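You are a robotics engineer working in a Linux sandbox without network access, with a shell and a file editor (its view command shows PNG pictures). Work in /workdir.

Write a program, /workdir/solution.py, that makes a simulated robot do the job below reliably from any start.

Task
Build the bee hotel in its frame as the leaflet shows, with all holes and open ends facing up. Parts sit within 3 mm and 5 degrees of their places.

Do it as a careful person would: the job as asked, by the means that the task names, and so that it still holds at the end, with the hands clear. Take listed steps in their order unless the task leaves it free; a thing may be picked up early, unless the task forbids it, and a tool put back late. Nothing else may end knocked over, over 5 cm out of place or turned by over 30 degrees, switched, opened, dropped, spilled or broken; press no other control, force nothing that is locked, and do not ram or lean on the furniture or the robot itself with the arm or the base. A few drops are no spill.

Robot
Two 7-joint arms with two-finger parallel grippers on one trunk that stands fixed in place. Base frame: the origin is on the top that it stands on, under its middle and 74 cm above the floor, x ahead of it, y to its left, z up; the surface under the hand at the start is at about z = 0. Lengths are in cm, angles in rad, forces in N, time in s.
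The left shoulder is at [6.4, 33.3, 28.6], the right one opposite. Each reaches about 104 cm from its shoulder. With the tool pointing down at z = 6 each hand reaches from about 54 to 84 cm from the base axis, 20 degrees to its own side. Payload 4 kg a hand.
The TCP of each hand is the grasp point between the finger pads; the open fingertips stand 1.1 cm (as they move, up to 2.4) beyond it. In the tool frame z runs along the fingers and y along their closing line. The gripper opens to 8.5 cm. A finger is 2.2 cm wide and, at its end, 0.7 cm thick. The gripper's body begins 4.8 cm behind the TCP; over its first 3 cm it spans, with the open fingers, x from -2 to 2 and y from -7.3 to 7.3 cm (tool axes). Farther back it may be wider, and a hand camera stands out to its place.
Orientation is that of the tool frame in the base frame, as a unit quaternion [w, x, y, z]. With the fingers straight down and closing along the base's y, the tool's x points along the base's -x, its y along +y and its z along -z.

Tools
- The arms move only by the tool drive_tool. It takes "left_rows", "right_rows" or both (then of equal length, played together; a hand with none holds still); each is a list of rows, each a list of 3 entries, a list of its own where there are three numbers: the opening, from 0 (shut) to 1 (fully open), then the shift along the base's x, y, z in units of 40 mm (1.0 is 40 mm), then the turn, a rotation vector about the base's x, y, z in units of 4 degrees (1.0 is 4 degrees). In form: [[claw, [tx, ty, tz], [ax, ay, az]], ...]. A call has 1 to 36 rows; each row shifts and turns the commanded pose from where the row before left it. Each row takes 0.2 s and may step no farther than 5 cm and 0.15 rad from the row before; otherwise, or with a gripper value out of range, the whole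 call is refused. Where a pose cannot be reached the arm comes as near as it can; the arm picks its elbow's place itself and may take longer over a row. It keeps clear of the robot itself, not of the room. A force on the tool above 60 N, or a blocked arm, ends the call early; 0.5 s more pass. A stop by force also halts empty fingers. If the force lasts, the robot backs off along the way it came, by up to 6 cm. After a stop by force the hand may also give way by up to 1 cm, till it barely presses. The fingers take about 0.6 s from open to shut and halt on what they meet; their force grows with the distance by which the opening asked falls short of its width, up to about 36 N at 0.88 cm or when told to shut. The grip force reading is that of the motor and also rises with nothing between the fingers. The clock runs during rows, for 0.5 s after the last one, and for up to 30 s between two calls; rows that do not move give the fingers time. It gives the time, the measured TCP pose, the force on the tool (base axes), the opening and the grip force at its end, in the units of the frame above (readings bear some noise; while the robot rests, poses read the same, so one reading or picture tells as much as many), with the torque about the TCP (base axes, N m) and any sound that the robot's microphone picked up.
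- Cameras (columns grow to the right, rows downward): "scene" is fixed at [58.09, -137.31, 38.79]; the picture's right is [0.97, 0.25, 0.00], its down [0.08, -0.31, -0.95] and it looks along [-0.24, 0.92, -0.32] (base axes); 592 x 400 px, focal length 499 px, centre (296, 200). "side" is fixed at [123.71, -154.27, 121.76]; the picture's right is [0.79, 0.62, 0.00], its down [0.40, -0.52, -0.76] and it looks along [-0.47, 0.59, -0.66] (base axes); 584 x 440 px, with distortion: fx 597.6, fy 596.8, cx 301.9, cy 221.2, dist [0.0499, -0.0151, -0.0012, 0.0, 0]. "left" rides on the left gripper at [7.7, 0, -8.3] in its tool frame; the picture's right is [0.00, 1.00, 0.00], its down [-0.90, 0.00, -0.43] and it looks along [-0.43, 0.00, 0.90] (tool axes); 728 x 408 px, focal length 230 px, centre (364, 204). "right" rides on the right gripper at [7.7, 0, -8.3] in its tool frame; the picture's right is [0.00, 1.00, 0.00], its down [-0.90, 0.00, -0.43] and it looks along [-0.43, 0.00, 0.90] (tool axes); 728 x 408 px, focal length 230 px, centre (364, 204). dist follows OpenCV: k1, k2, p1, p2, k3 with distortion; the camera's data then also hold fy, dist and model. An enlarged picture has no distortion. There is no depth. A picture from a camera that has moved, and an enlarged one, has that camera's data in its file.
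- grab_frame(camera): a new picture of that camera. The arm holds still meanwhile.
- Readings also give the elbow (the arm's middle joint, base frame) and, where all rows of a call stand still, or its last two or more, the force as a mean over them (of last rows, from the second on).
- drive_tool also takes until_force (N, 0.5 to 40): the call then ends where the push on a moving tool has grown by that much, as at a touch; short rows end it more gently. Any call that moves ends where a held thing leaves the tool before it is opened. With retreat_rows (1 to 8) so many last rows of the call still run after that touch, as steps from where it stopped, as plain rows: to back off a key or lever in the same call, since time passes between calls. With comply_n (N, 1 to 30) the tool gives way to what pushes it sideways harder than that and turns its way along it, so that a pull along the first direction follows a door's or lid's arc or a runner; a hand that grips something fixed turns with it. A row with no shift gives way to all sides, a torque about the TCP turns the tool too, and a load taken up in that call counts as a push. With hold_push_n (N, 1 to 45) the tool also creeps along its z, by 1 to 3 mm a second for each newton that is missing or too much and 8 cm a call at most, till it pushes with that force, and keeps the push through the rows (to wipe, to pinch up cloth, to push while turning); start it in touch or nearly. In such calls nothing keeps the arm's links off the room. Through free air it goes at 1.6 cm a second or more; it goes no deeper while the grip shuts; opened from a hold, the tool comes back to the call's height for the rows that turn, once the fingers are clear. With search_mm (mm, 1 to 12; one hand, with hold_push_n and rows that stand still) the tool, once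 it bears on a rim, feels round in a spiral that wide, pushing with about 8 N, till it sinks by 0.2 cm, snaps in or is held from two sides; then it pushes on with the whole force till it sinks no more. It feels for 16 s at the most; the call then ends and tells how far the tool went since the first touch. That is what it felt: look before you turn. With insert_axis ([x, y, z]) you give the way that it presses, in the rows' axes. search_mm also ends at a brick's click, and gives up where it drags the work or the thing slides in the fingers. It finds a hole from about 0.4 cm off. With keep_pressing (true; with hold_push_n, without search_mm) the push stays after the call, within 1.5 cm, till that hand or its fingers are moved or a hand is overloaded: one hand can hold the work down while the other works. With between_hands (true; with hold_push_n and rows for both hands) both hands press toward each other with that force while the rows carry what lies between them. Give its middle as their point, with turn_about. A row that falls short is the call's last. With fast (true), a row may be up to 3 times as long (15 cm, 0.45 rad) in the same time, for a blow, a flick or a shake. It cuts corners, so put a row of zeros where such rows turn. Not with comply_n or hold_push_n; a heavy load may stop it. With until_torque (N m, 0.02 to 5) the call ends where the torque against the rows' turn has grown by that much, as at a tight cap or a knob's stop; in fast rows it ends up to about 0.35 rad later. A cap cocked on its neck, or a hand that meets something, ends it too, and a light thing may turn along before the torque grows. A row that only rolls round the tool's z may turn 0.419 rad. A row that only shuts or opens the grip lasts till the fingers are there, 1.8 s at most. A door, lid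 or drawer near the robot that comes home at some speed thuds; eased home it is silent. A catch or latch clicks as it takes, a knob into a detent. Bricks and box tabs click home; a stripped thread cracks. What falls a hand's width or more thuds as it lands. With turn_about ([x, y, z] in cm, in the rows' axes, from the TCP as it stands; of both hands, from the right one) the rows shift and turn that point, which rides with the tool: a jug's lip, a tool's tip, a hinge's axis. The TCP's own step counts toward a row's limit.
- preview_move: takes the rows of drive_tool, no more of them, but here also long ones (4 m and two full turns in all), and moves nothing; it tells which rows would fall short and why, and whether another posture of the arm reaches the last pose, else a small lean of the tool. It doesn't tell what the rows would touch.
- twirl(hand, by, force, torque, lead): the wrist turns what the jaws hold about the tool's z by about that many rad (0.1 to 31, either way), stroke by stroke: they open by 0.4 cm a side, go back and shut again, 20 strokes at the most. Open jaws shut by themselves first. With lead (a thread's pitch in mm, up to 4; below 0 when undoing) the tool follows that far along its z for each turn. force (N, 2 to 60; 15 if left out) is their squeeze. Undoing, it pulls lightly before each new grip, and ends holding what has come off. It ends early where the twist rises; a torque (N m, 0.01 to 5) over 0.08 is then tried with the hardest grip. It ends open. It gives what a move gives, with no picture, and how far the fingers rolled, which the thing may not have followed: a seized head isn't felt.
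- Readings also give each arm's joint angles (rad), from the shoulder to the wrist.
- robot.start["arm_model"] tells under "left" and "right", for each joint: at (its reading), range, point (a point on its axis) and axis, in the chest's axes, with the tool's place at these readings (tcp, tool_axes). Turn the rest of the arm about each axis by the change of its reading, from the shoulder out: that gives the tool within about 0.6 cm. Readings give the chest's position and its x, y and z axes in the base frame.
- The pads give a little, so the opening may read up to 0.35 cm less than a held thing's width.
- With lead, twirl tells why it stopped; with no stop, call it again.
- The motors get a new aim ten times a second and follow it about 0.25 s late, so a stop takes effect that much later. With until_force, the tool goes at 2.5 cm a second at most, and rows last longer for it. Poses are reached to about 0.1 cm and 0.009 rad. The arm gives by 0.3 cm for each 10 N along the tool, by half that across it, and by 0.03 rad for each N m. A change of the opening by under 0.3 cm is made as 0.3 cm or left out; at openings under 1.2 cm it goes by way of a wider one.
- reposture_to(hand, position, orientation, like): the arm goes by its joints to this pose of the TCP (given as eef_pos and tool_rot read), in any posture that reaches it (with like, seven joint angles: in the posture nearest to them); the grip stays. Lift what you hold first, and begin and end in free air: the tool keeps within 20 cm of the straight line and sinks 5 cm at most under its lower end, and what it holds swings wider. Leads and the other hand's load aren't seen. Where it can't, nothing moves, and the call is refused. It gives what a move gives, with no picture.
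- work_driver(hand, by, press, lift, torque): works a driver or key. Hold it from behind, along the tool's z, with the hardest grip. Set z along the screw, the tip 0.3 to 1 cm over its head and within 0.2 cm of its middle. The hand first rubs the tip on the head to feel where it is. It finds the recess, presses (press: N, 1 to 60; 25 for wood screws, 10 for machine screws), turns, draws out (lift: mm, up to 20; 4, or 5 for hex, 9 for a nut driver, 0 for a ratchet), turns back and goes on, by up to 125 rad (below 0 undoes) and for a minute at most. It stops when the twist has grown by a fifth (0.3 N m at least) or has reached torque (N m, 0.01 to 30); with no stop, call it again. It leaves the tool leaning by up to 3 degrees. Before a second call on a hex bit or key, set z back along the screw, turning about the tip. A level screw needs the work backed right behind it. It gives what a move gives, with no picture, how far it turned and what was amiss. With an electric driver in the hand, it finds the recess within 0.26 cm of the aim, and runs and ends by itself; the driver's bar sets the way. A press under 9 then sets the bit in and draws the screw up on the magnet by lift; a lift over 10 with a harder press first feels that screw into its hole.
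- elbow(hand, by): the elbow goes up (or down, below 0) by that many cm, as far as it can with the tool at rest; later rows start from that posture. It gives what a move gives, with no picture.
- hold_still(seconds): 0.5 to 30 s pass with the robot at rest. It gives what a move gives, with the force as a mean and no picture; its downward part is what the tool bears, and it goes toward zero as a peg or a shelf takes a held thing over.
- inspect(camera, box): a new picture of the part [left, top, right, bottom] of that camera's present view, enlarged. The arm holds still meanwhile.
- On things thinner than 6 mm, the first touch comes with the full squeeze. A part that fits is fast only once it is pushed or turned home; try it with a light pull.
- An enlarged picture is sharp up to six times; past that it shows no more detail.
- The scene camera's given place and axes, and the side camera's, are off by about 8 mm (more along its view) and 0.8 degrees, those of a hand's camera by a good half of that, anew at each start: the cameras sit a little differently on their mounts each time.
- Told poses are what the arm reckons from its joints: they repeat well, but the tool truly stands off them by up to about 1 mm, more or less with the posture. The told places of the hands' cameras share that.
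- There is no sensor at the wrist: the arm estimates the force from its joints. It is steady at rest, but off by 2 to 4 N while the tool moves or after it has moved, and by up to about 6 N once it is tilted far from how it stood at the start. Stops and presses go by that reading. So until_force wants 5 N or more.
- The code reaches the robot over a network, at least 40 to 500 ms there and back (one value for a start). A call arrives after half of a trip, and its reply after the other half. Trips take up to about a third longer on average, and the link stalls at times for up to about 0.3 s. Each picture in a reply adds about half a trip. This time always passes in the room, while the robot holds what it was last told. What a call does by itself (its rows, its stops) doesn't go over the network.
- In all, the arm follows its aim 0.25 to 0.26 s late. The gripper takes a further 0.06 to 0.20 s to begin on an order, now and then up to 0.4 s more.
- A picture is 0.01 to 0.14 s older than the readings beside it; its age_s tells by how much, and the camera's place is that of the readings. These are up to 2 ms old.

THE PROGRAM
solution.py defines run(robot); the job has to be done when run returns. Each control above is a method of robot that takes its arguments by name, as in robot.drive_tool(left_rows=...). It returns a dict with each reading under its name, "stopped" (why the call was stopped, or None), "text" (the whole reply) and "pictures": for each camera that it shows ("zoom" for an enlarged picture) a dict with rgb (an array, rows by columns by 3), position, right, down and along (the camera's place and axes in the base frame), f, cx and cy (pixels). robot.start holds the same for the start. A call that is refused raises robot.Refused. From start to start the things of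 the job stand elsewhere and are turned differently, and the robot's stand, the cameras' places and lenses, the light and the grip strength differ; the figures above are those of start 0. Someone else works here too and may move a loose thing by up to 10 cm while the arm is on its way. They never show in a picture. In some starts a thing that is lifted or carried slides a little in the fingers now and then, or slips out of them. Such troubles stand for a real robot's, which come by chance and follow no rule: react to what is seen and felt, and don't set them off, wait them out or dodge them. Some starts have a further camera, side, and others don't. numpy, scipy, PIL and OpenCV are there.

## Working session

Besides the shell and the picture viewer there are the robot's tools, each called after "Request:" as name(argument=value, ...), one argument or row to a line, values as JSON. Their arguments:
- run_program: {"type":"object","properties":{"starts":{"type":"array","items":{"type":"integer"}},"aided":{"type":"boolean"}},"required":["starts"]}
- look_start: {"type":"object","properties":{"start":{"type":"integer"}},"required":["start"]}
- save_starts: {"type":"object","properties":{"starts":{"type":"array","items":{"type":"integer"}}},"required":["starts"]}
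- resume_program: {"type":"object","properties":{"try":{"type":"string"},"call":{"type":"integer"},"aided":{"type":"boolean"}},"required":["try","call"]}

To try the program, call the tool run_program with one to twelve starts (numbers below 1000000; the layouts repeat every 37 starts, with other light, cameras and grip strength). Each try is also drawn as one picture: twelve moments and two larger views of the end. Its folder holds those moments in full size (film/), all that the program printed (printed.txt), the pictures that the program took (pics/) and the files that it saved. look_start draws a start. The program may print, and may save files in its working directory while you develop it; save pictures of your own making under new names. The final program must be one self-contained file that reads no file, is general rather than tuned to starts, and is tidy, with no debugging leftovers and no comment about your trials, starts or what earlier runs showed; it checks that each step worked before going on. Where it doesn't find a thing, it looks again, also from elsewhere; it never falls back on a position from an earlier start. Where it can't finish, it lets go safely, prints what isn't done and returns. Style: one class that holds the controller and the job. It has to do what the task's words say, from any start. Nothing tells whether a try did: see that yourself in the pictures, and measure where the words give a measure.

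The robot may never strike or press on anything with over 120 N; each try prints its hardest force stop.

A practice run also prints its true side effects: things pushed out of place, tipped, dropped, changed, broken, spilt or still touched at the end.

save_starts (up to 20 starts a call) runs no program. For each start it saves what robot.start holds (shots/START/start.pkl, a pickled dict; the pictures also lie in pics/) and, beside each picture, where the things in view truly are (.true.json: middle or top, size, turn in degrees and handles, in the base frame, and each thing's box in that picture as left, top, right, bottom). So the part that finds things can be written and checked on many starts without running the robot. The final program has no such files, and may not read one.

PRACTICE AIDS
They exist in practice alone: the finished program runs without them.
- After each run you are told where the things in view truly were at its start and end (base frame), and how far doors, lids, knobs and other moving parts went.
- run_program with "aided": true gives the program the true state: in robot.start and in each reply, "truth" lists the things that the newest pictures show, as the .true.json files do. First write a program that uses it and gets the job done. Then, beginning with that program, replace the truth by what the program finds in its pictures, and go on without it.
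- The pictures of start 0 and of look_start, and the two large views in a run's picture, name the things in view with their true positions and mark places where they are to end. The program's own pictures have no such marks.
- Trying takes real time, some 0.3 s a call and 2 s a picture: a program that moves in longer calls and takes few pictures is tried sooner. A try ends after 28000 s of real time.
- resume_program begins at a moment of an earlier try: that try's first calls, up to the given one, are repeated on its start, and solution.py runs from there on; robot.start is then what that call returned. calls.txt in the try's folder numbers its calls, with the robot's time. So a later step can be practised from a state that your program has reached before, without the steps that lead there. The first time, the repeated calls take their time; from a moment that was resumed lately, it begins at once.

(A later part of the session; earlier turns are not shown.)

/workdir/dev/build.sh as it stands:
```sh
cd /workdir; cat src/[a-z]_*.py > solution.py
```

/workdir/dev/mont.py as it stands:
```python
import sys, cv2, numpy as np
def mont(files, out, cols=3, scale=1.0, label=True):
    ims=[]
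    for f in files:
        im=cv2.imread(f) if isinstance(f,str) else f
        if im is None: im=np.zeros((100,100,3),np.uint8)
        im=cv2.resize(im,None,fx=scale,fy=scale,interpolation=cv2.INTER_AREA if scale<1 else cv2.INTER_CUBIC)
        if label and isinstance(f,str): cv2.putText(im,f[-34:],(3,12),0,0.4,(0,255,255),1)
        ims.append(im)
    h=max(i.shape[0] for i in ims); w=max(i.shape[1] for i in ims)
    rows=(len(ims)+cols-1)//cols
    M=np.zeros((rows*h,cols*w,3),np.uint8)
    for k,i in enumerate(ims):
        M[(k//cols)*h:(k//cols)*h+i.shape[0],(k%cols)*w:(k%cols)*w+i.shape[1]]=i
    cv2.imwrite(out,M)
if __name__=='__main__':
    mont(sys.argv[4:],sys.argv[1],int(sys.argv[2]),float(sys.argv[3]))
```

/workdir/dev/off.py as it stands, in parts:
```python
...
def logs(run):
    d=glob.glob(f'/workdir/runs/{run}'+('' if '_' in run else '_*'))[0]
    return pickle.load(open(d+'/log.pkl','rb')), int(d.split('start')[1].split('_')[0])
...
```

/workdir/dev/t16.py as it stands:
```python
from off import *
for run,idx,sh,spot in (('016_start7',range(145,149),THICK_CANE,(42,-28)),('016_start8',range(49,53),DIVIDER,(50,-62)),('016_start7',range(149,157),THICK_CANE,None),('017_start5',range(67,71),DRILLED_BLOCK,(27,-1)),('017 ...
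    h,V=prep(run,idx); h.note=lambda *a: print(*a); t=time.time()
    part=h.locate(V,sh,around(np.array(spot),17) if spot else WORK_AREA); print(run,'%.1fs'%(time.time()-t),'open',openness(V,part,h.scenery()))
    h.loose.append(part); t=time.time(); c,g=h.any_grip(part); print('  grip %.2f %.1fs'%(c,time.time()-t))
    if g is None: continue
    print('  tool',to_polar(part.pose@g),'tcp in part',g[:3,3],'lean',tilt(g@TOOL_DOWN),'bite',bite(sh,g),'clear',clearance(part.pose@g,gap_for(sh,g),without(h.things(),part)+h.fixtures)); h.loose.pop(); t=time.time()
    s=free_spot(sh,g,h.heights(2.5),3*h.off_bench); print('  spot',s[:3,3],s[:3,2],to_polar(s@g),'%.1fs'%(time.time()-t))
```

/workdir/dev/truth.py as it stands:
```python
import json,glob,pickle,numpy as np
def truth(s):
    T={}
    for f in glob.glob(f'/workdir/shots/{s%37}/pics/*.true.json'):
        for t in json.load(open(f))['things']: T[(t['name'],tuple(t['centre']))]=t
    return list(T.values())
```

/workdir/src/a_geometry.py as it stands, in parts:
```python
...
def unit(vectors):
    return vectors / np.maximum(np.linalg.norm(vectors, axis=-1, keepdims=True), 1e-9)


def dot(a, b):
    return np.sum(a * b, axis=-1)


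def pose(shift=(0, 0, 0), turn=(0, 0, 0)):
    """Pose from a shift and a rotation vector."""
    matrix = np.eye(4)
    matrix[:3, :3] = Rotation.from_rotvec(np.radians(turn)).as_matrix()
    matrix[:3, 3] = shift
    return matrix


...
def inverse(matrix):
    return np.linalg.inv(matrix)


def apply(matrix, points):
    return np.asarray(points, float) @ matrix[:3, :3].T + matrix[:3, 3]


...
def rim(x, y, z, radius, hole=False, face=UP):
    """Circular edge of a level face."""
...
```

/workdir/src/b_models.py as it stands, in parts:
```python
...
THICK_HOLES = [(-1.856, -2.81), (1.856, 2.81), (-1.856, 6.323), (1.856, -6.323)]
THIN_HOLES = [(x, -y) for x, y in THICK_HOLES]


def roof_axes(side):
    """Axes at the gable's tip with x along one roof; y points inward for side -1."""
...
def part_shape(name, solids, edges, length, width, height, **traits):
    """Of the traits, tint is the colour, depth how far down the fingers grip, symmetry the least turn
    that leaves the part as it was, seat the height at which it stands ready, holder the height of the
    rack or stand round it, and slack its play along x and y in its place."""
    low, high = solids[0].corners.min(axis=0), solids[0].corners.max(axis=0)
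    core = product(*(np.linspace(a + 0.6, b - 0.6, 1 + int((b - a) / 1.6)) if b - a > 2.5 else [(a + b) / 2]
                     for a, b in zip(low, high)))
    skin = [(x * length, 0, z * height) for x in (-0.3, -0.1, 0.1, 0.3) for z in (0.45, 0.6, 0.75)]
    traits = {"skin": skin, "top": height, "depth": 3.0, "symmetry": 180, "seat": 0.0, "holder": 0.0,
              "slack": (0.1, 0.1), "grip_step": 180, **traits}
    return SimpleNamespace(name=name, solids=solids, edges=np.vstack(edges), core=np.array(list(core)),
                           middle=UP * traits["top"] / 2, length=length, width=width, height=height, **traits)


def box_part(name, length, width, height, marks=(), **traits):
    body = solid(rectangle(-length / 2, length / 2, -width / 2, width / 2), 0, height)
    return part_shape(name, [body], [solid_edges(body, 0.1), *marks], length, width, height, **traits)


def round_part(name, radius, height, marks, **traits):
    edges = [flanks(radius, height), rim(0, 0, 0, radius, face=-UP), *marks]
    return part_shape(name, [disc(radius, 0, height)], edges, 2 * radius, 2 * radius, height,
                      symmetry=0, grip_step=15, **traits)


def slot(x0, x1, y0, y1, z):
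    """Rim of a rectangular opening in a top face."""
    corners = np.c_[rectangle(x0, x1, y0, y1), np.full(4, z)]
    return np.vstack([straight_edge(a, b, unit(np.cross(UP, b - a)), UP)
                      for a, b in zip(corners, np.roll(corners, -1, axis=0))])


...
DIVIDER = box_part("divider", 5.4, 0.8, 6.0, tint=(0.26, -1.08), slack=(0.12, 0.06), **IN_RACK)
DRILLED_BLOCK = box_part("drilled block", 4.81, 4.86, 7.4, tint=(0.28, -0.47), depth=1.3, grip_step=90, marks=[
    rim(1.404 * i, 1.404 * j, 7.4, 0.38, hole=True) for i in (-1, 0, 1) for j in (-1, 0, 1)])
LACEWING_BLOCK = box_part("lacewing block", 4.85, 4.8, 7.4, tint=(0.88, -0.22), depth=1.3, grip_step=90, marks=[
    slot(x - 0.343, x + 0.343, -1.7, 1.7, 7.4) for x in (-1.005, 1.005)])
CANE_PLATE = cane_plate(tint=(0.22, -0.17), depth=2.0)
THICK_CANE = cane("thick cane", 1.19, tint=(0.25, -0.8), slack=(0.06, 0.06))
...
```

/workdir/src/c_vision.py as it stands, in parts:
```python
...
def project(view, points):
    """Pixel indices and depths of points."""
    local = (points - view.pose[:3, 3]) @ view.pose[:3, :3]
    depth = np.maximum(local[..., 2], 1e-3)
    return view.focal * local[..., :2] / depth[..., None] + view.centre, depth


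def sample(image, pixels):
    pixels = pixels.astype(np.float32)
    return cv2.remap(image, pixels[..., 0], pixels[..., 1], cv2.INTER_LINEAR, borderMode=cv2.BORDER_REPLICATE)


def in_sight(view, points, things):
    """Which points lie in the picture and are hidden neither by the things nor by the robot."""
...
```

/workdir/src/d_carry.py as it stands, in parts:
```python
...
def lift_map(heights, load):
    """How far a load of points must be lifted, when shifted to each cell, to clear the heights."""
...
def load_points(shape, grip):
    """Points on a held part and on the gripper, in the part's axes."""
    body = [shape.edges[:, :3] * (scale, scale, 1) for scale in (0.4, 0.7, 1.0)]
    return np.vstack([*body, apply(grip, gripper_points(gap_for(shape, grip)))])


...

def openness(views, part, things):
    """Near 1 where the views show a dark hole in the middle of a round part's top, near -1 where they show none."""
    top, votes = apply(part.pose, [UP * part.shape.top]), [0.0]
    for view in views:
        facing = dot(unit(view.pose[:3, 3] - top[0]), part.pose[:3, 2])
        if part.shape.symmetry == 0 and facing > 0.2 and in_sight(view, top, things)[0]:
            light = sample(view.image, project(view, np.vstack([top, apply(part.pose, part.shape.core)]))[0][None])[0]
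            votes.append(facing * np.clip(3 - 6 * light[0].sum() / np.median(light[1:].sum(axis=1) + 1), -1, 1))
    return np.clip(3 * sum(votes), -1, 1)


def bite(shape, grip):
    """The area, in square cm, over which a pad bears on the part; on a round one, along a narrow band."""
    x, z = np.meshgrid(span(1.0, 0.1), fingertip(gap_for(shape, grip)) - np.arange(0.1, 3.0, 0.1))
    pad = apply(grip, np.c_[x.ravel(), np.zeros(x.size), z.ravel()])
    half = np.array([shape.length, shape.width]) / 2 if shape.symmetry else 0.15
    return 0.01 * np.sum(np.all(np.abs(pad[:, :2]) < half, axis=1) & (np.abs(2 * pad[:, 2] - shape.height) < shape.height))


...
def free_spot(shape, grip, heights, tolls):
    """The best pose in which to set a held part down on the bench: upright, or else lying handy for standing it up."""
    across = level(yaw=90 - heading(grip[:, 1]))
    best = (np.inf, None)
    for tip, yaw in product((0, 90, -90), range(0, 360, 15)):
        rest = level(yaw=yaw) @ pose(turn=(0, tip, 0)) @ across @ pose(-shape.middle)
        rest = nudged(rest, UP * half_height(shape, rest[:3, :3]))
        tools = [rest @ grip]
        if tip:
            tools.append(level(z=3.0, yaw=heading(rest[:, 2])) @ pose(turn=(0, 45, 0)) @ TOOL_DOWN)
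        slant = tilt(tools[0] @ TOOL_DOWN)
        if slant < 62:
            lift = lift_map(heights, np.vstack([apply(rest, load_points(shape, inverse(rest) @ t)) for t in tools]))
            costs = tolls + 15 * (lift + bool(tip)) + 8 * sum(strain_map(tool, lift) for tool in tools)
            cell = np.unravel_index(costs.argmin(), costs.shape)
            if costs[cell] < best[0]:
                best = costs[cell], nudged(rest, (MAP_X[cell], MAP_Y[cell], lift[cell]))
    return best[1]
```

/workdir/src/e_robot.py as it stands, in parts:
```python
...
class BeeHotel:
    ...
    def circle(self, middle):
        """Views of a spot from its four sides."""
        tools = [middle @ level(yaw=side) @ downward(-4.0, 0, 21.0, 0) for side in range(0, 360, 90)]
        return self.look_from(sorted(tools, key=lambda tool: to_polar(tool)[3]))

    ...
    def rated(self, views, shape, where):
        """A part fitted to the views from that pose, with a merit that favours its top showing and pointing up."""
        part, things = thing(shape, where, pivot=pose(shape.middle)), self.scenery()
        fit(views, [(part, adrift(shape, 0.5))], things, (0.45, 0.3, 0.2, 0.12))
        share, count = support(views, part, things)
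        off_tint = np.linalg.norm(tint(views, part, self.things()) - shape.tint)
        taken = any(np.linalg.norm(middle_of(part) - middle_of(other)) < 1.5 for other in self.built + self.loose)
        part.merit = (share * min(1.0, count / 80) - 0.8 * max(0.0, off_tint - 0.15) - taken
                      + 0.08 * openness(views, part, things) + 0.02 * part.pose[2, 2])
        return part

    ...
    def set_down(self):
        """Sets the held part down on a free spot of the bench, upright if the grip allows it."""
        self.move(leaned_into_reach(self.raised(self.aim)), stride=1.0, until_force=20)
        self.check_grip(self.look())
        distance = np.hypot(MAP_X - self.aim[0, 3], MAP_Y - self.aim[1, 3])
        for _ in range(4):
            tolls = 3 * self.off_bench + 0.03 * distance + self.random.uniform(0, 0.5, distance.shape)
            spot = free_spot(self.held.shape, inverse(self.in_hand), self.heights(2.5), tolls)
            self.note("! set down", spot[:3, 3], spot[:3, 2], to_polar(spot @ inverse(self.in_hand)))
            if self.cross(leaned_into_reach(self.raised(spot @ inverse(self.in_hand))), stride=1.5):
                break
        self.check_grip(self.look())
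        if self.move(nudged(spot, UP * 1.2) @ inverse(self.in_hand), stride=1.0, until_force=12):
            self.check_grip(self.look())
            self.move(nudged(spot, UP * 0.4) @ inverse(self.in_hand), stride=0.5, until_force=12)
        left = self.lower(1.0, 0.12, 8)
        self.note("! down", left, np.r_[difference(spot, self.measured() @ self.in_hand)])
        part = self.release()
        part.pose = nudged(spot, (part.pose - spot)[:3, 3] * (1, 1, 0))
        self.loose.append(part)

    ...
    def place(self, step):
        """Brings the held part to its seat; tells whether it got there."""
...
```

View /workdir/dev/m1.png

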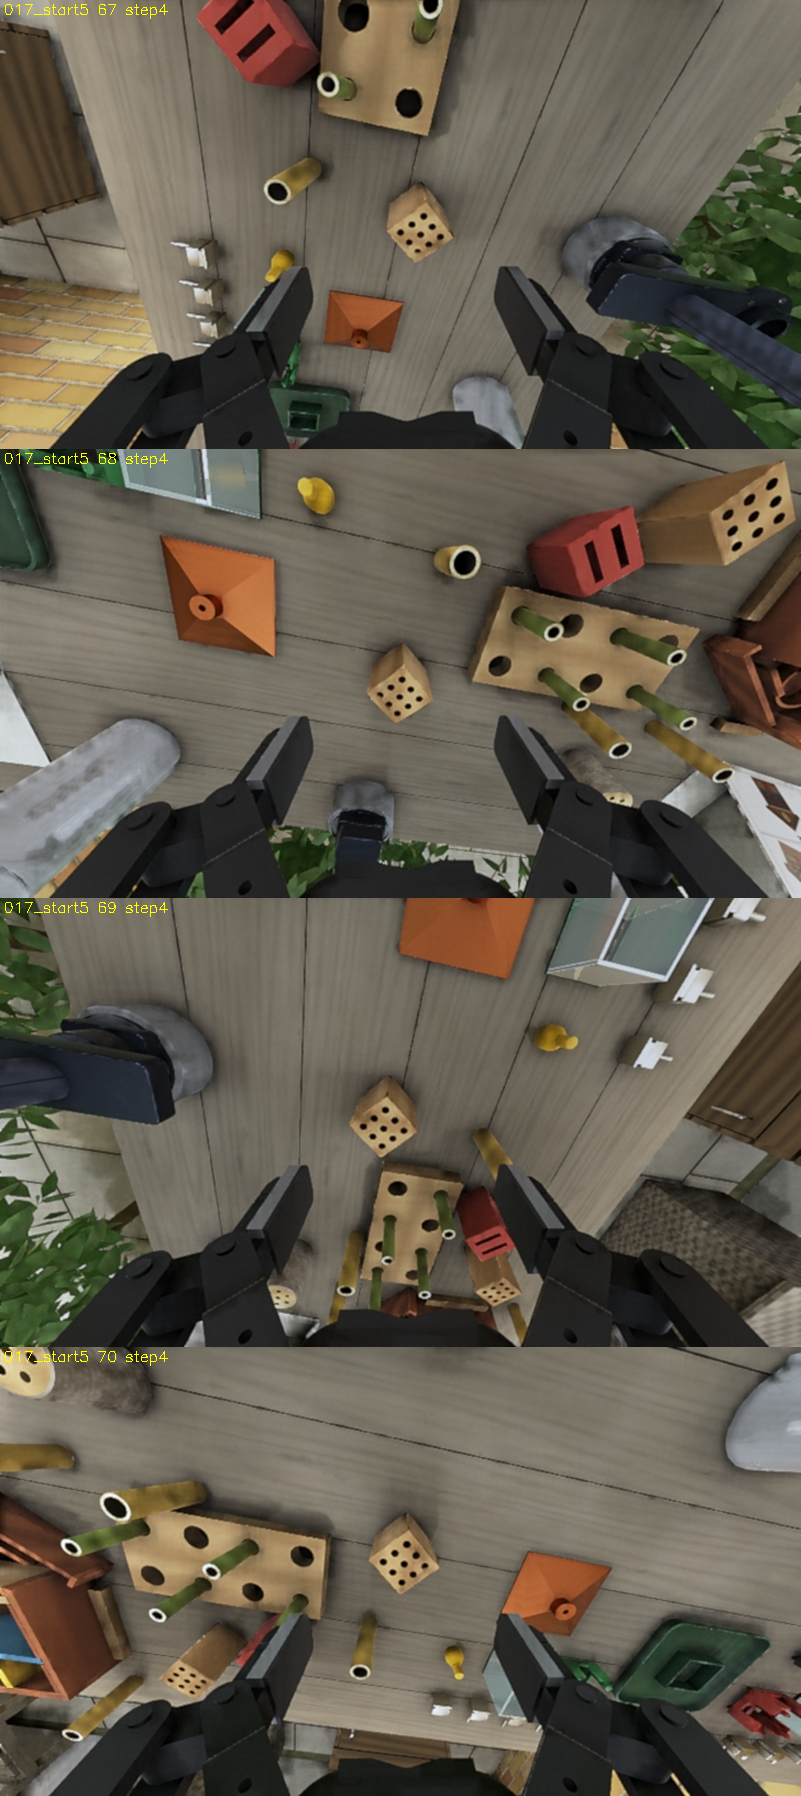

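```bash
cd /workdir && python - <<'EOF'
import re
def sub(path, old, new, count=1):
    s=open(path).read(); assert s.count(old)>=1,(path,old); open(path,'w').write(s.replace(old,new) if count==0 else s.replace(old,new,count))
p='src/b_models.py'
sub(p,'''    rack or stand round it, and slack its play along x and y in its place."""''','''    rack or stand round it, slack its play along x and y in its place, and holes the spots where its top is open."""''')
sub(p,'''"slack": (0.1, 0.1), "grip_step": 180, **traits}''','''"slack": (0.1, 0.1), "grip_step": 180, "holes": [], **traits}''')
sub(p,'''                      symmetry=0, grip_step=15, **traits)''','''                      symmetry=0, grip_step=15, holes=[(0, 0)], **traits)''')
sub(p,'''DRILLED_BLOCK = box_part("drilled block", 4.81, 4.86, 7.4, tint=(0.28, -0.47), depth=1.3, grip_step=90, marks=[
    rim(1.404 * i, 1.404 * j, 7.4, 0.38, hole=True) for i in (-1, 0, 1) for j in (-1, 0, 1)])
LACEWING_BLOCK = box_part("lacewing block", 4.85, 4.8, 7.4, tint=(0.88, -0.22), depth=1.3, grip_step=90, marks=[
    slot(x - 0.343, x + 0.343, -1.7, 1.7, 7.4) for x in (-1.005, 1.005)])
''','''DRILLED_BLOCK = box_part("drilled block", 4.81, 4.86, 7.4, [rim(x, y, 7.4, 0.38, hole=True) for x, y in BORES],
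                         tint=(0.28, -0.47), depth=1.3, grip_step=90, holes=BORES)
LACEWING_BLOCK = box_part("lacewing block", 4.85, 4.8, 7.4, [slot(x - 0.343, x + 0.343, -1.7, 1.7, 7.4) for x in SLOTS],
                          tint=(0.88, -0.22), depth=1.3, grip_step=90, holes=list(product(SLOTS, (-1, 0, 1))))
''')
sub(p,'''THIN_HOLES = [(x, -y) for x, y in THICK_HOLES]
''','''THIN_HOLES = [(x, -y) for x, y in THICK_HOLES]
BORES = list(product((-1.404, 0, 1.404), repeat=2))
SLOTS = (-1.005, 1.005)
''')
p='src/d_carry.py'
s=open(p).read()
a=s.index('def openness'); b=s.index('def bite')
s=s[:a]+'''def openness(views, part, things):
    """Near 1 where the views show a part's holes at its top or none at its foot, near -1 where it is the other way round."""
    votes, core = [0.0], apply(part.pose, part.shape.core)
    for view, (height, sign) in product(views, ((part.shape.top, 1), (0, -1)) * bool(part.shape.holes)):
        holes = apply(part.pose, [(x, y, height) for x, y in part.shape.holes])
        facing = sign * dot(unit(view.pose[:3, 3] - holes[0]), part.pose[:3, 2])
        if facing > 0.2 and in_sight(view, holes, things).all():
            hole, body = (np.median(sample(view.image, project(view, spots)[0][None]).sum(axis=2)) for spots in (holes, core))
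            votes.append(sign * facing * np.clip(3 - 6 * hole / (body + 1), -1, 1))
    return np.clip(3 * sum(votes), -1, 1)


'''+s[b:]
s=s.replace('''            lift = lift_map(heights, np.vstack([apply(rest, load_points(shape, inverse(rest) @ t)) for t in tools]))
''','''            load = np.vstack([apply(rest, load_points(shape, inverse(rest) @ tool)) for tool in tools])
            lift = np.maximum(lift_map(heights, load), 0)
''')
open(p,'w').write(s)
p='src/e_robot.py'
sub(p,'0.08 * openness(views, part, things)','0.15 * openness(views, part, things)')
sub(p,'''            tolls = 3 * self.off_bench + 0.03 * distance + self.random.uniform(0, 0.5, distance.shape)
''','''            tolls = 3 * cv2.blur(self.off_bench, (21, 21)) + 0.03 * distance + self.random.uniform(0, 0.5, distance.shape)
''')
EOF
cd dev; sh build.sh; sed -i 's/3\*h.off_bench/3*cv2.blur(h.off_bench,(21,21))/' t16.py; python t16.py
```

```text
  locate thick cane [ 35.378 -27.958   3.713] [-0.857 -0.515  0.01 ] 1.0469998097392603
016_start7 16.6s open 1.0
  grip 10.45 3.8s
  tool [ 27.75    8.077   4.645 202.91   -0.23    0.543] tcp in part [ 0.909 -0.     6.69 ] lean 90.0 bite 0.63 clear 1.3136989682246252
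  spot [ 42.846 -26.308   1.5  ] [0.259 0.966 0.   ] [40.758 18.828  2.409 56.172  0.    -0.   ] 0.3s
  locate divider [ 49.488 -67.801   0.833] [-0.673 -0.728  0.135] 0.7683072078375042
016_start8 6.4s open 0.0
  grip 4.06 0.5s
  tool [ 55.537 -41.394   2.88   89.156  32.216  -1.758] tcp in part [-0.    -1.671  5.902] lean 49.999999999999986 bite 0.8300000000000001 clear 0.5044709983412394
  spot [ 45. -32.   0.] [0. 0. 1.] [ 40.489   2.598   5.902  27.402 -23.011  44.39 ] 0.4s
  locate thick cane [ 35.417 -27.961   3.699] [-0.857 -0.516  0.014] 1.028399866856801
016_start7 24.8s open 0.7699616445643429
  grip 10.46 4.4s
  tool [ 27.791   8.059   4.639 202.978  -0.306   0.721] tcp in part [ 0.909 -0.     6.69 ] lean 90.0 bite 0.63 clear 1.3001068094222896
  spot [ 42.846 -26.308   1.5  ] [0.259 0.966 0.   ] [40.758 18.828  2.409 56.172  0.    -0.   ] 0.5s
  locate drilled block [25.463 -0.994  3.781] [0. 0. 1.] 0.9826171648771528
017_start5 11.5s open 1.0
  grip 0.69 1.0s
  tool [37.459 58.696  8.363 81.071  0.    -0.   ] tcp in part [-0.     0.     8.282] lean 0.0 bite 2.52 clear 4.481090948866253
  spot [ 29. -62.   0.] [0. 0. 1.] [ 37.014 -51.582   8.282  81.582   0.     -0.   ] 0.2s
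  locate plain shelf [ 36.539 -78.769   3.641] [0. 0. 1.] 0.9872034931515021
017_start7 11.4s open 0.0
  grip 0.92 0.7s
  tool [ 55.022 -56.288   8.183 146.128   0.      0.   ] tcp in part [-0.     0.     7.543] lean 0.0 bite 1.68 clear 0.8056779264657514
  spot [ 47. -64.   0.] [0. 0. 1.] [ 51.4   -37.093   7.543  37.093   0.     -0.   ] 0.2s
```

Request:
run_program(
  starts=[3,8,40],
)

```text
start 3: the program ran to its end; ended at 1357 s after 630 calls; force stops 0; side effects: none; picture: runs/018_start3/film.png
truly, at the start (base frame, cm): grooved shelf board middle [41.5, -79.0, 3.6], turned 90.0 degrees; plain shelf board middle [36.5, -79.0, 3.6], turned 90.0 degrees; divider board middle [46.5, -83.7, 3.6], turned 90.0 degrees; drilled block middle [15.4, -36.4, 3.7], turned -127.0 degrees; roof board middle [31.5, -79.0, 5.0], turned 90.0 degrees; divider board middle [46.5, -74.3, 3.6], turned 90.0 degrees; drilled block middle [23.1, -16.5, 3.7], turned 95.0 degrees; roof board middle [26.5, -79.0, 5.0], turned 90.0 degrees; lacewing block middle [44.1, -0.9, 3.7], turned 153.0 degrees; cane plate middle [55.7, -84.7, 1.7], turned -97.0 degrees; thick bamboo cane middle [20.0, -59.3, 4.5], turned -57.0 degrees; thin bamboo cane middle [29.0, -29.5, 4.5], turned 90.0 degrees; thin bamboo cane middle [35.0, -23.7, 4.5], turned 90.0 degrees; thick bamboo cane middle [42.4, -19.1, 4.5], turned 113.0 degrees; thick bamboo cane middle [48.9, -31.2, 4.5], turned 149.0 degrees; thin bamboo cane middle [29.0, -17.9, 4.5], turned 90.0 degrees
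truly, at the end (base frame, cm): grooved shelf board middle [46.4, -49.0, 4.2], turned 90.0 degrees; plain shelf board middle [37.8, -49.1, 4.2], turned 90.0 degrees; divider board middle [49.3, -51.9, 4.2], turned -180.0 degrees; drilled block middle [49.3, -43.2, 4.9], turned -90.0 degrees; roof board middle [32.9, -42.7, 5.6], turned -125.0 degrees; divider board middle [49.3, -46.0, 4.2], turned -179.0 degrees; drilled block middle [49.4, -54.9, 4.9], turned -90.0 degrees; roof board middle [33.0, -55.5, 5.6], turned 125.0 degrees; lacewing block middle [49.4, -49.0, 4.9], turned 91.0 degrees; cane plate middle [42.2, -49.0, 7.3], turned -90.0 degrees; thick bamboo cane middle [40.3, -51.9, 5.7], turned -86.0 degrees; thin bamboo cane middle [44.0, -42.7, 5.7], turned 31.0 degrees; thin bamboo cane middle [40.3, -46.2, 5.7], turned 166.0 degrees; thick bamboo cane middle [40.2, -42.8, 5.7], turned 23.0 degrees; thick bamboo cane middle [43.9, -46.3, 5.7], turned 57.0 degrees; thin bamboo cane middle [44.1, -51.8, 5.7], turned -30.0 degrees
the drilled block slipped out of the fingers; looking for it
The bee hotel is built.

start 8: the program ran to its end; ended at 2633 s after 1092 calls; force stops 0; side effects: none; picture: runs/018_start8/film.png
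truly, at the start (base frame, cm): grooved shelf board middle [41.5, -79.0, 3.6], turned 90.0 degrees; plain shelf board middle [36.5, -79.0, 3.6], turned 90.0 degrees; divider board middle [46.5, -83.7, 3.6], turned 90.0 degrees; drilled block middle [57.6, -37.9, 3.7], turned -77.0 degrees; roof board middle [31.5, -79.0, 5.0], turned 90.0 degrees; divider board middle [46.5, -74.3, 3.6], turned 90.0 degrees; drilled block middle [42.7, -2.7, 3.7], turned 152.0 degrees; roof board middle [26.5, -79.0, 5.0], turned 90.0 degrees; lacewing block middle [16.9, -21.7, 3.7], turned 96.0 degrees; cane plate middle [54.9, -74.7, 1.7], turned -109.0 degrees; thick bamboo cane middle [38.9, -26.5, 4.5], turned 177.0 degrees; thin bamboo cane middle [29.0, -29.5, 4.5], turned 90.0 degrees; thin bamboo cane middle [35.0, -23.7, 4.5], turned 90.0 degrees; thick bamboo cane middle [10.2, -39.9, 4.5], turned 9.0 degrees; thick bamboo cane middle [23.1, -24.7, 4.5], turned 119.0 degrees; thin bamboo cane middle [29.0, -17.9, 4.5], turned 90.0 degrees
truly, at the end (base frame, cm): grooved shelf board middle [46.4, -48.9, 4.2], turned 90.0 degrees; plain shelf board middle [37.8, -48.8, 4.2], turned 90.0 degrees; divider board middle [49.3, -51.8, 4.2], turned -179.0 degrees; drilled block middle [49.3, -43.0, 4.9], turned -90.0 degrees; roof board middle [32.9, -42.5, 5.6], turned -125.0 degrees; divider board middle [49.3, -45.9, 4.2], turned -180.0 degrees; drilled block middle [49.3, -54.7, 4.9], turned 90.0 degrees; roof board middle [33.0, -55.3, 5.6], turned 125.0 degrees; lacewing block middle [49.4, -48.8, 4.9], turned -89.0 degrees; cane plate middle [42.2, -48.8, 7.3], turned -90.0 degrees; thick bamboo cane middle [40.3, -51.7, 5.7], turned 95.0 degrees; thin bamboo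 cane middle [44.1, -42.5, 5.7], turned 30.0 degrees; thin bamboo cane middle [40.4, -46.0, 5.7], turned -15.0 degrees; thick bamboo cane middle [44.0, -55.1, 5.7], turned 24.0 degrees; thick bamboo cane middle [44.0, -46.1, 5.7], turned 0.0 degrees; thin bamboo cane middle [44.0, -51.6, 5.7], turned -33.0 degrees
the lacewing block slipped out of the fingers; looking for it
The bee hotel is built.

start 40: the program ran to its end; ended at 1285 s after 635 calls; force stops 0; side effects: none; picture: runs/018_start40/film.png
truly, at the start (base frame, cm): grooved shelf board middle [41.5, -79.0, 3.6], turned 90.0 degrees; plain shelf board middle [36.5, -79.0, 3.6], turned 90.0 degrees; divider board middle [46.5, -83.7, 3.6], turned 90.0 degrees; drilled block middle [15.4, -36.4, 3.7], turned -127.0 degrees; roof board middle [31.5, -79.0, 5.0], turned 90.0 degrees; divider board middle [46.5, -74.3, 3.6], turned 90.0 degrees; drilled block middle [23.1, -16.5, 3.7], turned 95.0 degrees; roof board middle [26.5, -79.0, 5.0], turned 90.0 degrees; lacewing block middle [44.1, -0.9, 3.7], turned 153.0 degrees; cane plate middle [55.7, -84.7, 1.7], turned -97.0 degrees; thick bamboo cane middle [20.0, -59.3, 4.5], turned -57.0 degrees; thin bamboo cane middle [29.0, -29.5, 4.5], turned 90.0 degrees; thin bamboo cane middle [35.0, -23.7, 4.5], turned 90.0 degrees; thick bamboo cane middle [42.4, -19.1, 4.5], turned 113.0 degrees; thick bamboo cane middle [48.9, -31.2, 4.5], turned 149.0 degrees; thin bamboo cane middle [29.0, -17.9, 4.5], turned 90.0 degrees
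truly, at the end (base frame, cm): grooved shelf board middle [46.2, -48.9, 4.2], turned 90.0 degrees; plain shelf board middle [37.7, -48.9, 4.2], turned 90.0 degrees; divider board middle [49.2, -51.9, 4.2], turned 180.0 degrees; drilled block middle [49.1, -43.0, 4.9], turned -90.0 degrees; roof board middle [32.9, -42.6, 5.6], turned -125.0 degrees; divider board middle [49.2, -46.0, 4.2], turned 180.0 degrees; drilled block middle [49.2, -54.8, 4.9], turned 90.0 degrees; roof board middle [32.9, -55.3, 5.6], turned 125.0 degrees; lacewing block middle [49.2, -48.8, 4.9], turned 90.0 degrees; cane plate middle [42.0, -48.9, 7.3], turned -90.0 degrees; thick bamboo cane middle [40.1, -51.8, 5.7], turned -71.0 degrees; thin bamboo cane middle [43.8, -42.7, 5.7], turned 31.0 degrees; thin bamboo cane middle [40.0, -46.2, 5.7], turned -15.0 degrees; thick bamboo cane middle [40.0, -42.6, 5.7], turned 101.0 degrees; thick bamboo cane middle [43.8, -46.1, 5.7], turned 59.0 degrees; thin bamboo cane middle [43.8, -51.7, 5.7], turned -30.0 degrees
The bee hotel is built.
```

```bash
cd /workdir/dev; python rep.py 018; grep -h '^final' ../runs/018_start*/notes.txt | cut -c1-400
```

```text
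##### 3
0  in hand [-0.14 -0.03 1.54 -0.42 -0.18 0.24] (0.94,140) (0.93,150) SLID #16
0  entry 0.55 [-0.03 0.04 -0.35 -0.05 0.3 -0.17] #24
0  in hand [ 0.07 -0.02 1.35 -0.16 2.12 0.31] (0.94,190) (0.84,208) #26
2  in hand [ 0.09 -0.04 1.13 0.17 -0.13 0.6 ] (0.91,67) (0.98,65) SLID #52
5 ! unwind [ 1.47 0.6 2.22 2.48 -0.53 1.12 -1.69] #91
5  lost in path of 20 foot [ 19.01 -36.02 1.53] #93
5 LOST OST [ 19.62 -36.44  10.02] #93
5 STOP stopped in row 3 (right hand): the held thing left the tool; the commanded pose is now the measured one #93
12  in hand [-0.33 -0.02 0.05 -0.23 -1.45 -0. ] (0.95,71) (0.85,60) #188
##### 8
None  search 37.00 thick cane #20
None  search 44.00 thick cane #32
None ! unwind [-2.13 0.46 -1.76 2.23 0.53 1.07 0.66] #36
None  search 30.00 thick cane #48
0 ! unwind [-2.04 0.51 -1.78 2.22 0.56 1.11 0.6 ] #56
0  in hand [-0.05 0.06 -0.1 -0.78 -2.18 0.03] (0.96,69) (0.97,196) #68
6  lost in path of 82 foot [42.93 -7.61 1.55] #146
6 LOST LOST [43.36 -8.11 10.07] #146
6 STOP stopped in row 2 (right hand): the held thing left the tool; the commanded pose is now the measured one #146
8  search 37.00 thick cane #184
8 ! unwind [-2.42 0.3 -1.97 2.1 0.3 1.18 0.97] #192
8  search 44.00 thick cane #200
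8  search 30.00 thick cane #212
8 ! unwind [-2.03 0.53 -1.79 2.22 0.57 1.12 0.58] #220
9  search 37.00 thick cane #243
9  search 44.00 thick cane #259
9 ! unwind [-2.26 0.28 -1.65 2.24 0.34 0.96 0.95] #263
9  search 30.00 thick cane #275
9 ! unwind [-1.54 0.87 -1.4 1.61 0.87 1.42 0.69] #282
10  search 37.00 thick cane #306
10  search 44.00 thick cane #322
10 ! unwind [-2.22 0.34 -1.68 2.24 0.41 0.98 0.84] #326
10  search 30.00 thick cane #338
10 ! unwind [-2.04 0.52 -1.79 2.23 0.57 1.11 0.58] #346
11  search 37.00 thick cane #367
11  seen thick cane [ 0.07 -0.17 0. ] (0.61,93) #377
11  in hand [-0.44 -0.01 0.49 -0.16 -1.93 0.1 ] (0.98,86) (0.92,64) SLID #379
14  in hand [-0. 0.07 -0.01 -0.47 -0.2 -0. ] (0.73,63) (0.96,58) #426
16  check [ 0.02 -0.02 0.1 0.06 0.17 0. ] (0.74,104) #463
##### 40
1  in hand [-0.02 0.04 0.05 -0.14 -0.34 0.21] (0.69,70) (0.98,127) #29
2  in hand [ 0.09 -0.05 0.06 0.44 -0.2 -0.31] (0.68,50) (0.74,69) #46
7  in hand [ 0.1 0.02 -0. 0.52 0.33 -0.07] (0.65,252) (0.94,300) #115
10  in hand [ 0.03 -0.07 1.28 0.3 0.34 -0. ] (0.93,87) (0.80,51) SLID #152
18 ! unwind [ 0.5 0.42 1.31 1.99 -0.46 1.08 -2.12] #278
final (0.89,5) (0.93,9) (0.85,4) (0.82,5) (0.91,6) (0.93,6) (0.96,4) (0.79,19) (0.98,10) (0.96,12) (0.94,14) (0.94,11) (0.91,12) (0.97,18) (0.91,12) (0.92,19) (0.70,8) (0.91,13) (0.88,13) #289
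final (0.75,6) (0.87,6) (0.79,6) (0.70,19) (0.68,14) (0.75,18) (0.76,19) (0.59,12) (0.81,4) (0.80,6) (0.78,5) (0.82,7) (0.74,10) (0.79,10) (0.73,4) (0.80,7) (0.57,14) (0.81,12) (0.78,5) #281
final (0.82,6) (0.87,6) (0.87,7) (0.84,6) (0.90,5) (0.88,5) (0.90,12) (0.70,21) (0.96,8) (0.95,9) (0.92,12) (0.96,12) (0.90,20) (0.86,15) (0.80,20) (0.91,25) (0.65,10) (0.84,6) (0.88,3) #493
```

View /workdir/runs/018_start8/film.png

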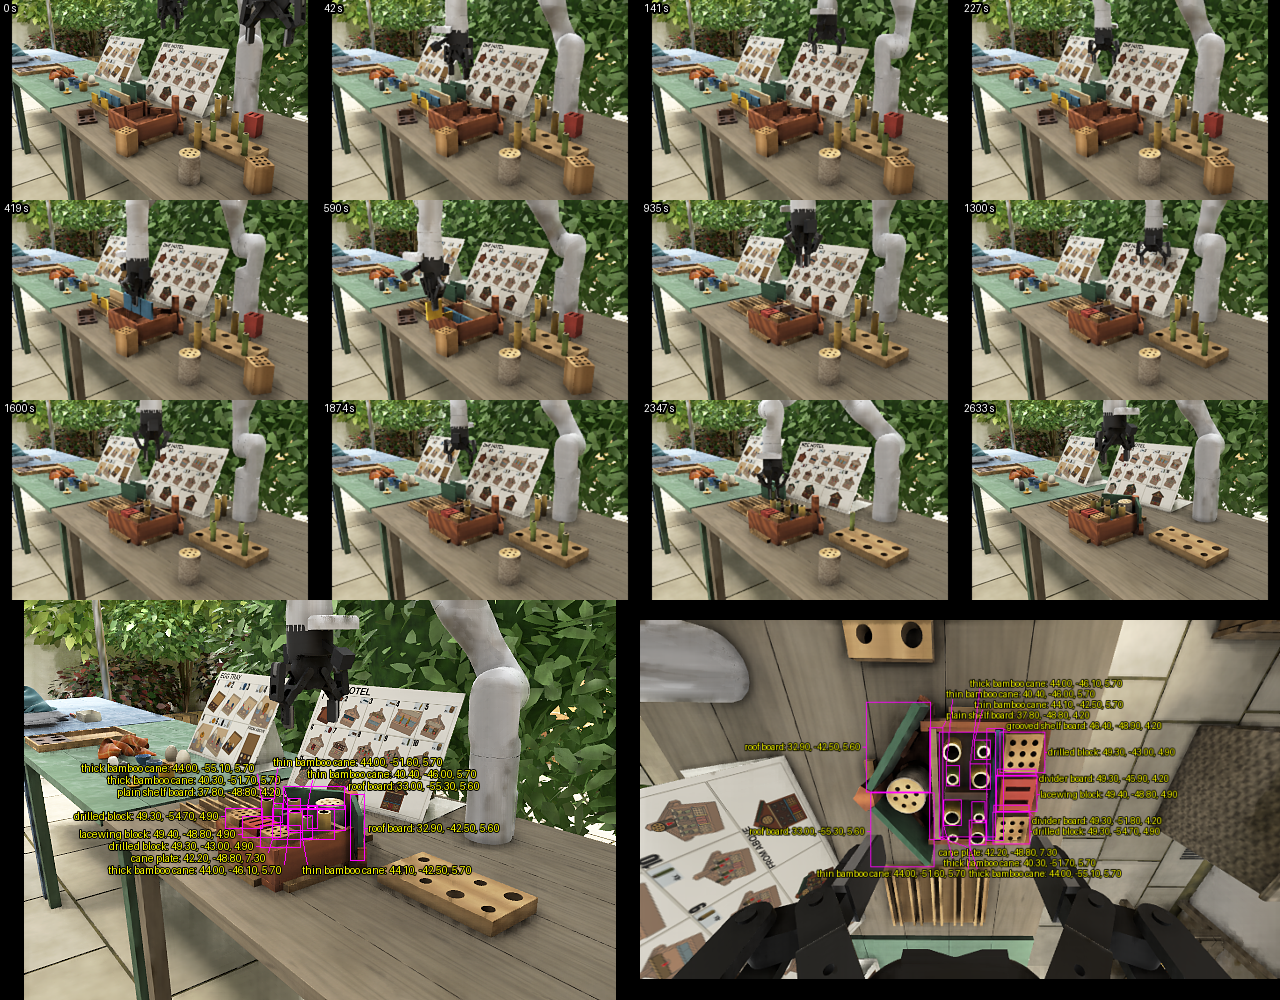

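```bash
cd /workdir/dev; grep -n -A6 'search' ../runs/018_start8/notes.txt | grep -E 'search|locate|pick|seen' | cut -c1-170 | head -50
cat > t17.py <<'EOF'
from off import *
L,s=logs('018_start8')
p=np.array([10.2,-39.9,8.9]); ims=[]
for i in list(range(0,49))+list(range(360,380)):
    e=L[i]
    if e['camera']!='right': continue
    v=view(e,L[60]['mount']); u,d=project(v,p); vis=in_sight(v,p[None],[])[0]
    if d>3 and 0<u[0]<728 and 0<u[1]<408:
        us=sample(v.usable,u[None,None])[0,0]
        im=cv2.copyMakeBorder(v.rgb[:,:,::-1],50,50,50,50,cv2.BORDER_CONSTANT)[int(u[1]):int(u[1])+100,int(u[0]):int(u[0])+100]
        im=cv2.resize(im,None,fx=1.6,fy=1.6); cv2.putText(im,'%d %d %.2f'%(i,vis,us),(2,12),0,0.45,(0,255,255),1); cv2.circle(im,(80,80),2,(255,0,255),-1); ims.append(im)
mont(ims,'m1.png',9)
EOF
python t17.py
```

```text
2:  search 37.00 thick cane #20
3-  locate thick cane [ 10.13 -39.98   4.51] [ 0. -0.  1.] 0.90 #20
4-  locate thick cane [ 11.52 -40.3    5.63] [-0.07  0.01  1.  ] 0.35 #24
5:  search 44.00 thick cane #32
6-  locate thick cane [ 10.57 -39.9    5.43] [-0.07  0.03 -1.  ] 0.61 #32
7-  locate thick cane [ 10.42 -39.92   4.58] [-0.05  0.02  1.  ] 0.40 #36
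9-  locate thick cane [ 11.47 -39.99   5.69] [-0.04 -0.06  1.  ] 0.46 #40
10:  search 30.00 thick cane #48
11-  locate thick cane [ 10.15 -39.93   4.46] [0. 0. 1.] 0.84 #48
12-  locate thick cane [ 11.52 -40.29   5.69] [-0.05  0.01  1.  ] 0.48 #52
13-  locate thick cane [ 11.12 -40.01   5.33] [-0.01 -0.05  1.  ] 0.39 #56
15-pick grooved shelf 1.71 [ 41.6  -79.03   0.6 ] [ 58.19 -52.28   6.04 142.36   0.     0.  ] #56
242:  search 37.00 thick cane #184
243-  locate thick cane [ 10.27 -39.88   4.48] [0. 0. 1.] 0.81 #184
244-  locate thick cane [ 11.65 -40.27   5.82] [-0.06  0.01  1.  ] 0.50 #188
245-  locate thick cane [ 10.72 -39.75   5.02] [-0.01 -0.06  1.  ] 0.24 #192
247:  search 44.00 thick cane #200
248-  locate thick cane [ 10.18 -39.9    5.52] [ 0.02  0.01 -1.  ] 0.66 #200
249-  locate thick cane [ 11.64 -40.29   5.68] [-0.1   0.01  0.99] 0.36 #204
250:  search 30.00 thick cane #212
251-  locate thick cane [ 10.21 -39.91   4.45] [0. 0. 1.] 0.87 #212
252-  locate thick cane [ 11.65 -40.36   5.73] [-0.08  0.    1.  ] 0.48 #216
253-  locate thick cane [  9.93 -39.82   5.13] [ 0.13 -0.03  0.99] 0.42 #220
254-pick thick cane 3.61 [ 38.93 -26.35   0.  ] [ 33.6   11.42   8.73 168.58  -0.    -0.  ] #220
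256-  seen thick cane [-0.04 -0.01  0.  ] (0.97,93) #221
282:  search 37.00 thick cane #243
283-  locate thick cane [ 10.19 -39.95   4.47] [0. 0. 1.] 0.90 #243
284-  locate thick cane [ 11.47 -40.26   5.61] [0. 0. 1.] 0.48 #247
285-  locate thick cane [ 10.45 -39.72   5.14] [ 0.08 -0.08  0.99] 0.27 #251
286:  search 44.00 thick cane #259
287-  locate thick cane [ 10.15 -39.91   4.69] [ 0.03 -0.   -1.  ] 0.70 #259
288-  locate thick cane [ 11.35 -40.25   5.55] [-0.05  0.03  1.  ] 0.56 #263
290-  locate thick cane [ 10.31 -39.66   5.32] [-0.08  0.11 -0.99] 0.28 #267
291:  search 30.00 thick cane #275
292-  locate thick cane [ 10.15 -39.94   4.43] [0. 0. 1.] 0.87 #275
293-  locate thick cane [ 11.44 -40.27   5.52] [-0.07  0.02  1.  ] 0.57 #279
295-  locate thick cane [ 10.24 -39.58   5.07] [ 0.08 -0.09  0.99] 0.41 #283
296-pick thick cane 6.09 [ 23.05 -24.62   0.  ] [ 19.17  26.22   8.87 183.78  -0.59   8.98] #283
297-  seen thick cane [ 0.02 -0.01  0.  ] (0.93,94) #284
323:  search 37.00 thick cane #306
324-  locate thick cane [ 10.18 -39.98   4.46] [0. 0. 1.] 0.87 #306
325-  locate thick cane [ 11.47 -40.36   5.59] [-0.07  0.04  1.  ] 0.48 #310
326-  locate thick cane [ 10.29 -39.63   5.19] [ 0.1  -0.09  0.99] 0.10 #314
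327:  search 44.00 thick cane #322
328-  locate thick cane [ 10.21 -39.89   4.58] [0. 0. 1.] 0.59 #322
329-  locate thick cane [ 11.64 -40.24   5.66] [-0.09  0.01  1.  ] 0.45 #326
331-  locate thick cane [ 10.62 -39.96   4.94] [0. 0. 1.] 0.32 #330
332:  search 30.00 thick cane #338
333-  locate thick cane [ 10.15 -39.95   4.46] [0. 0. 1.] 0.87 #338
334-  locate thick cane [ 11.52 -40.37   5.7 ] [-0.05  0.02  1.  ] 0.49 #342
```

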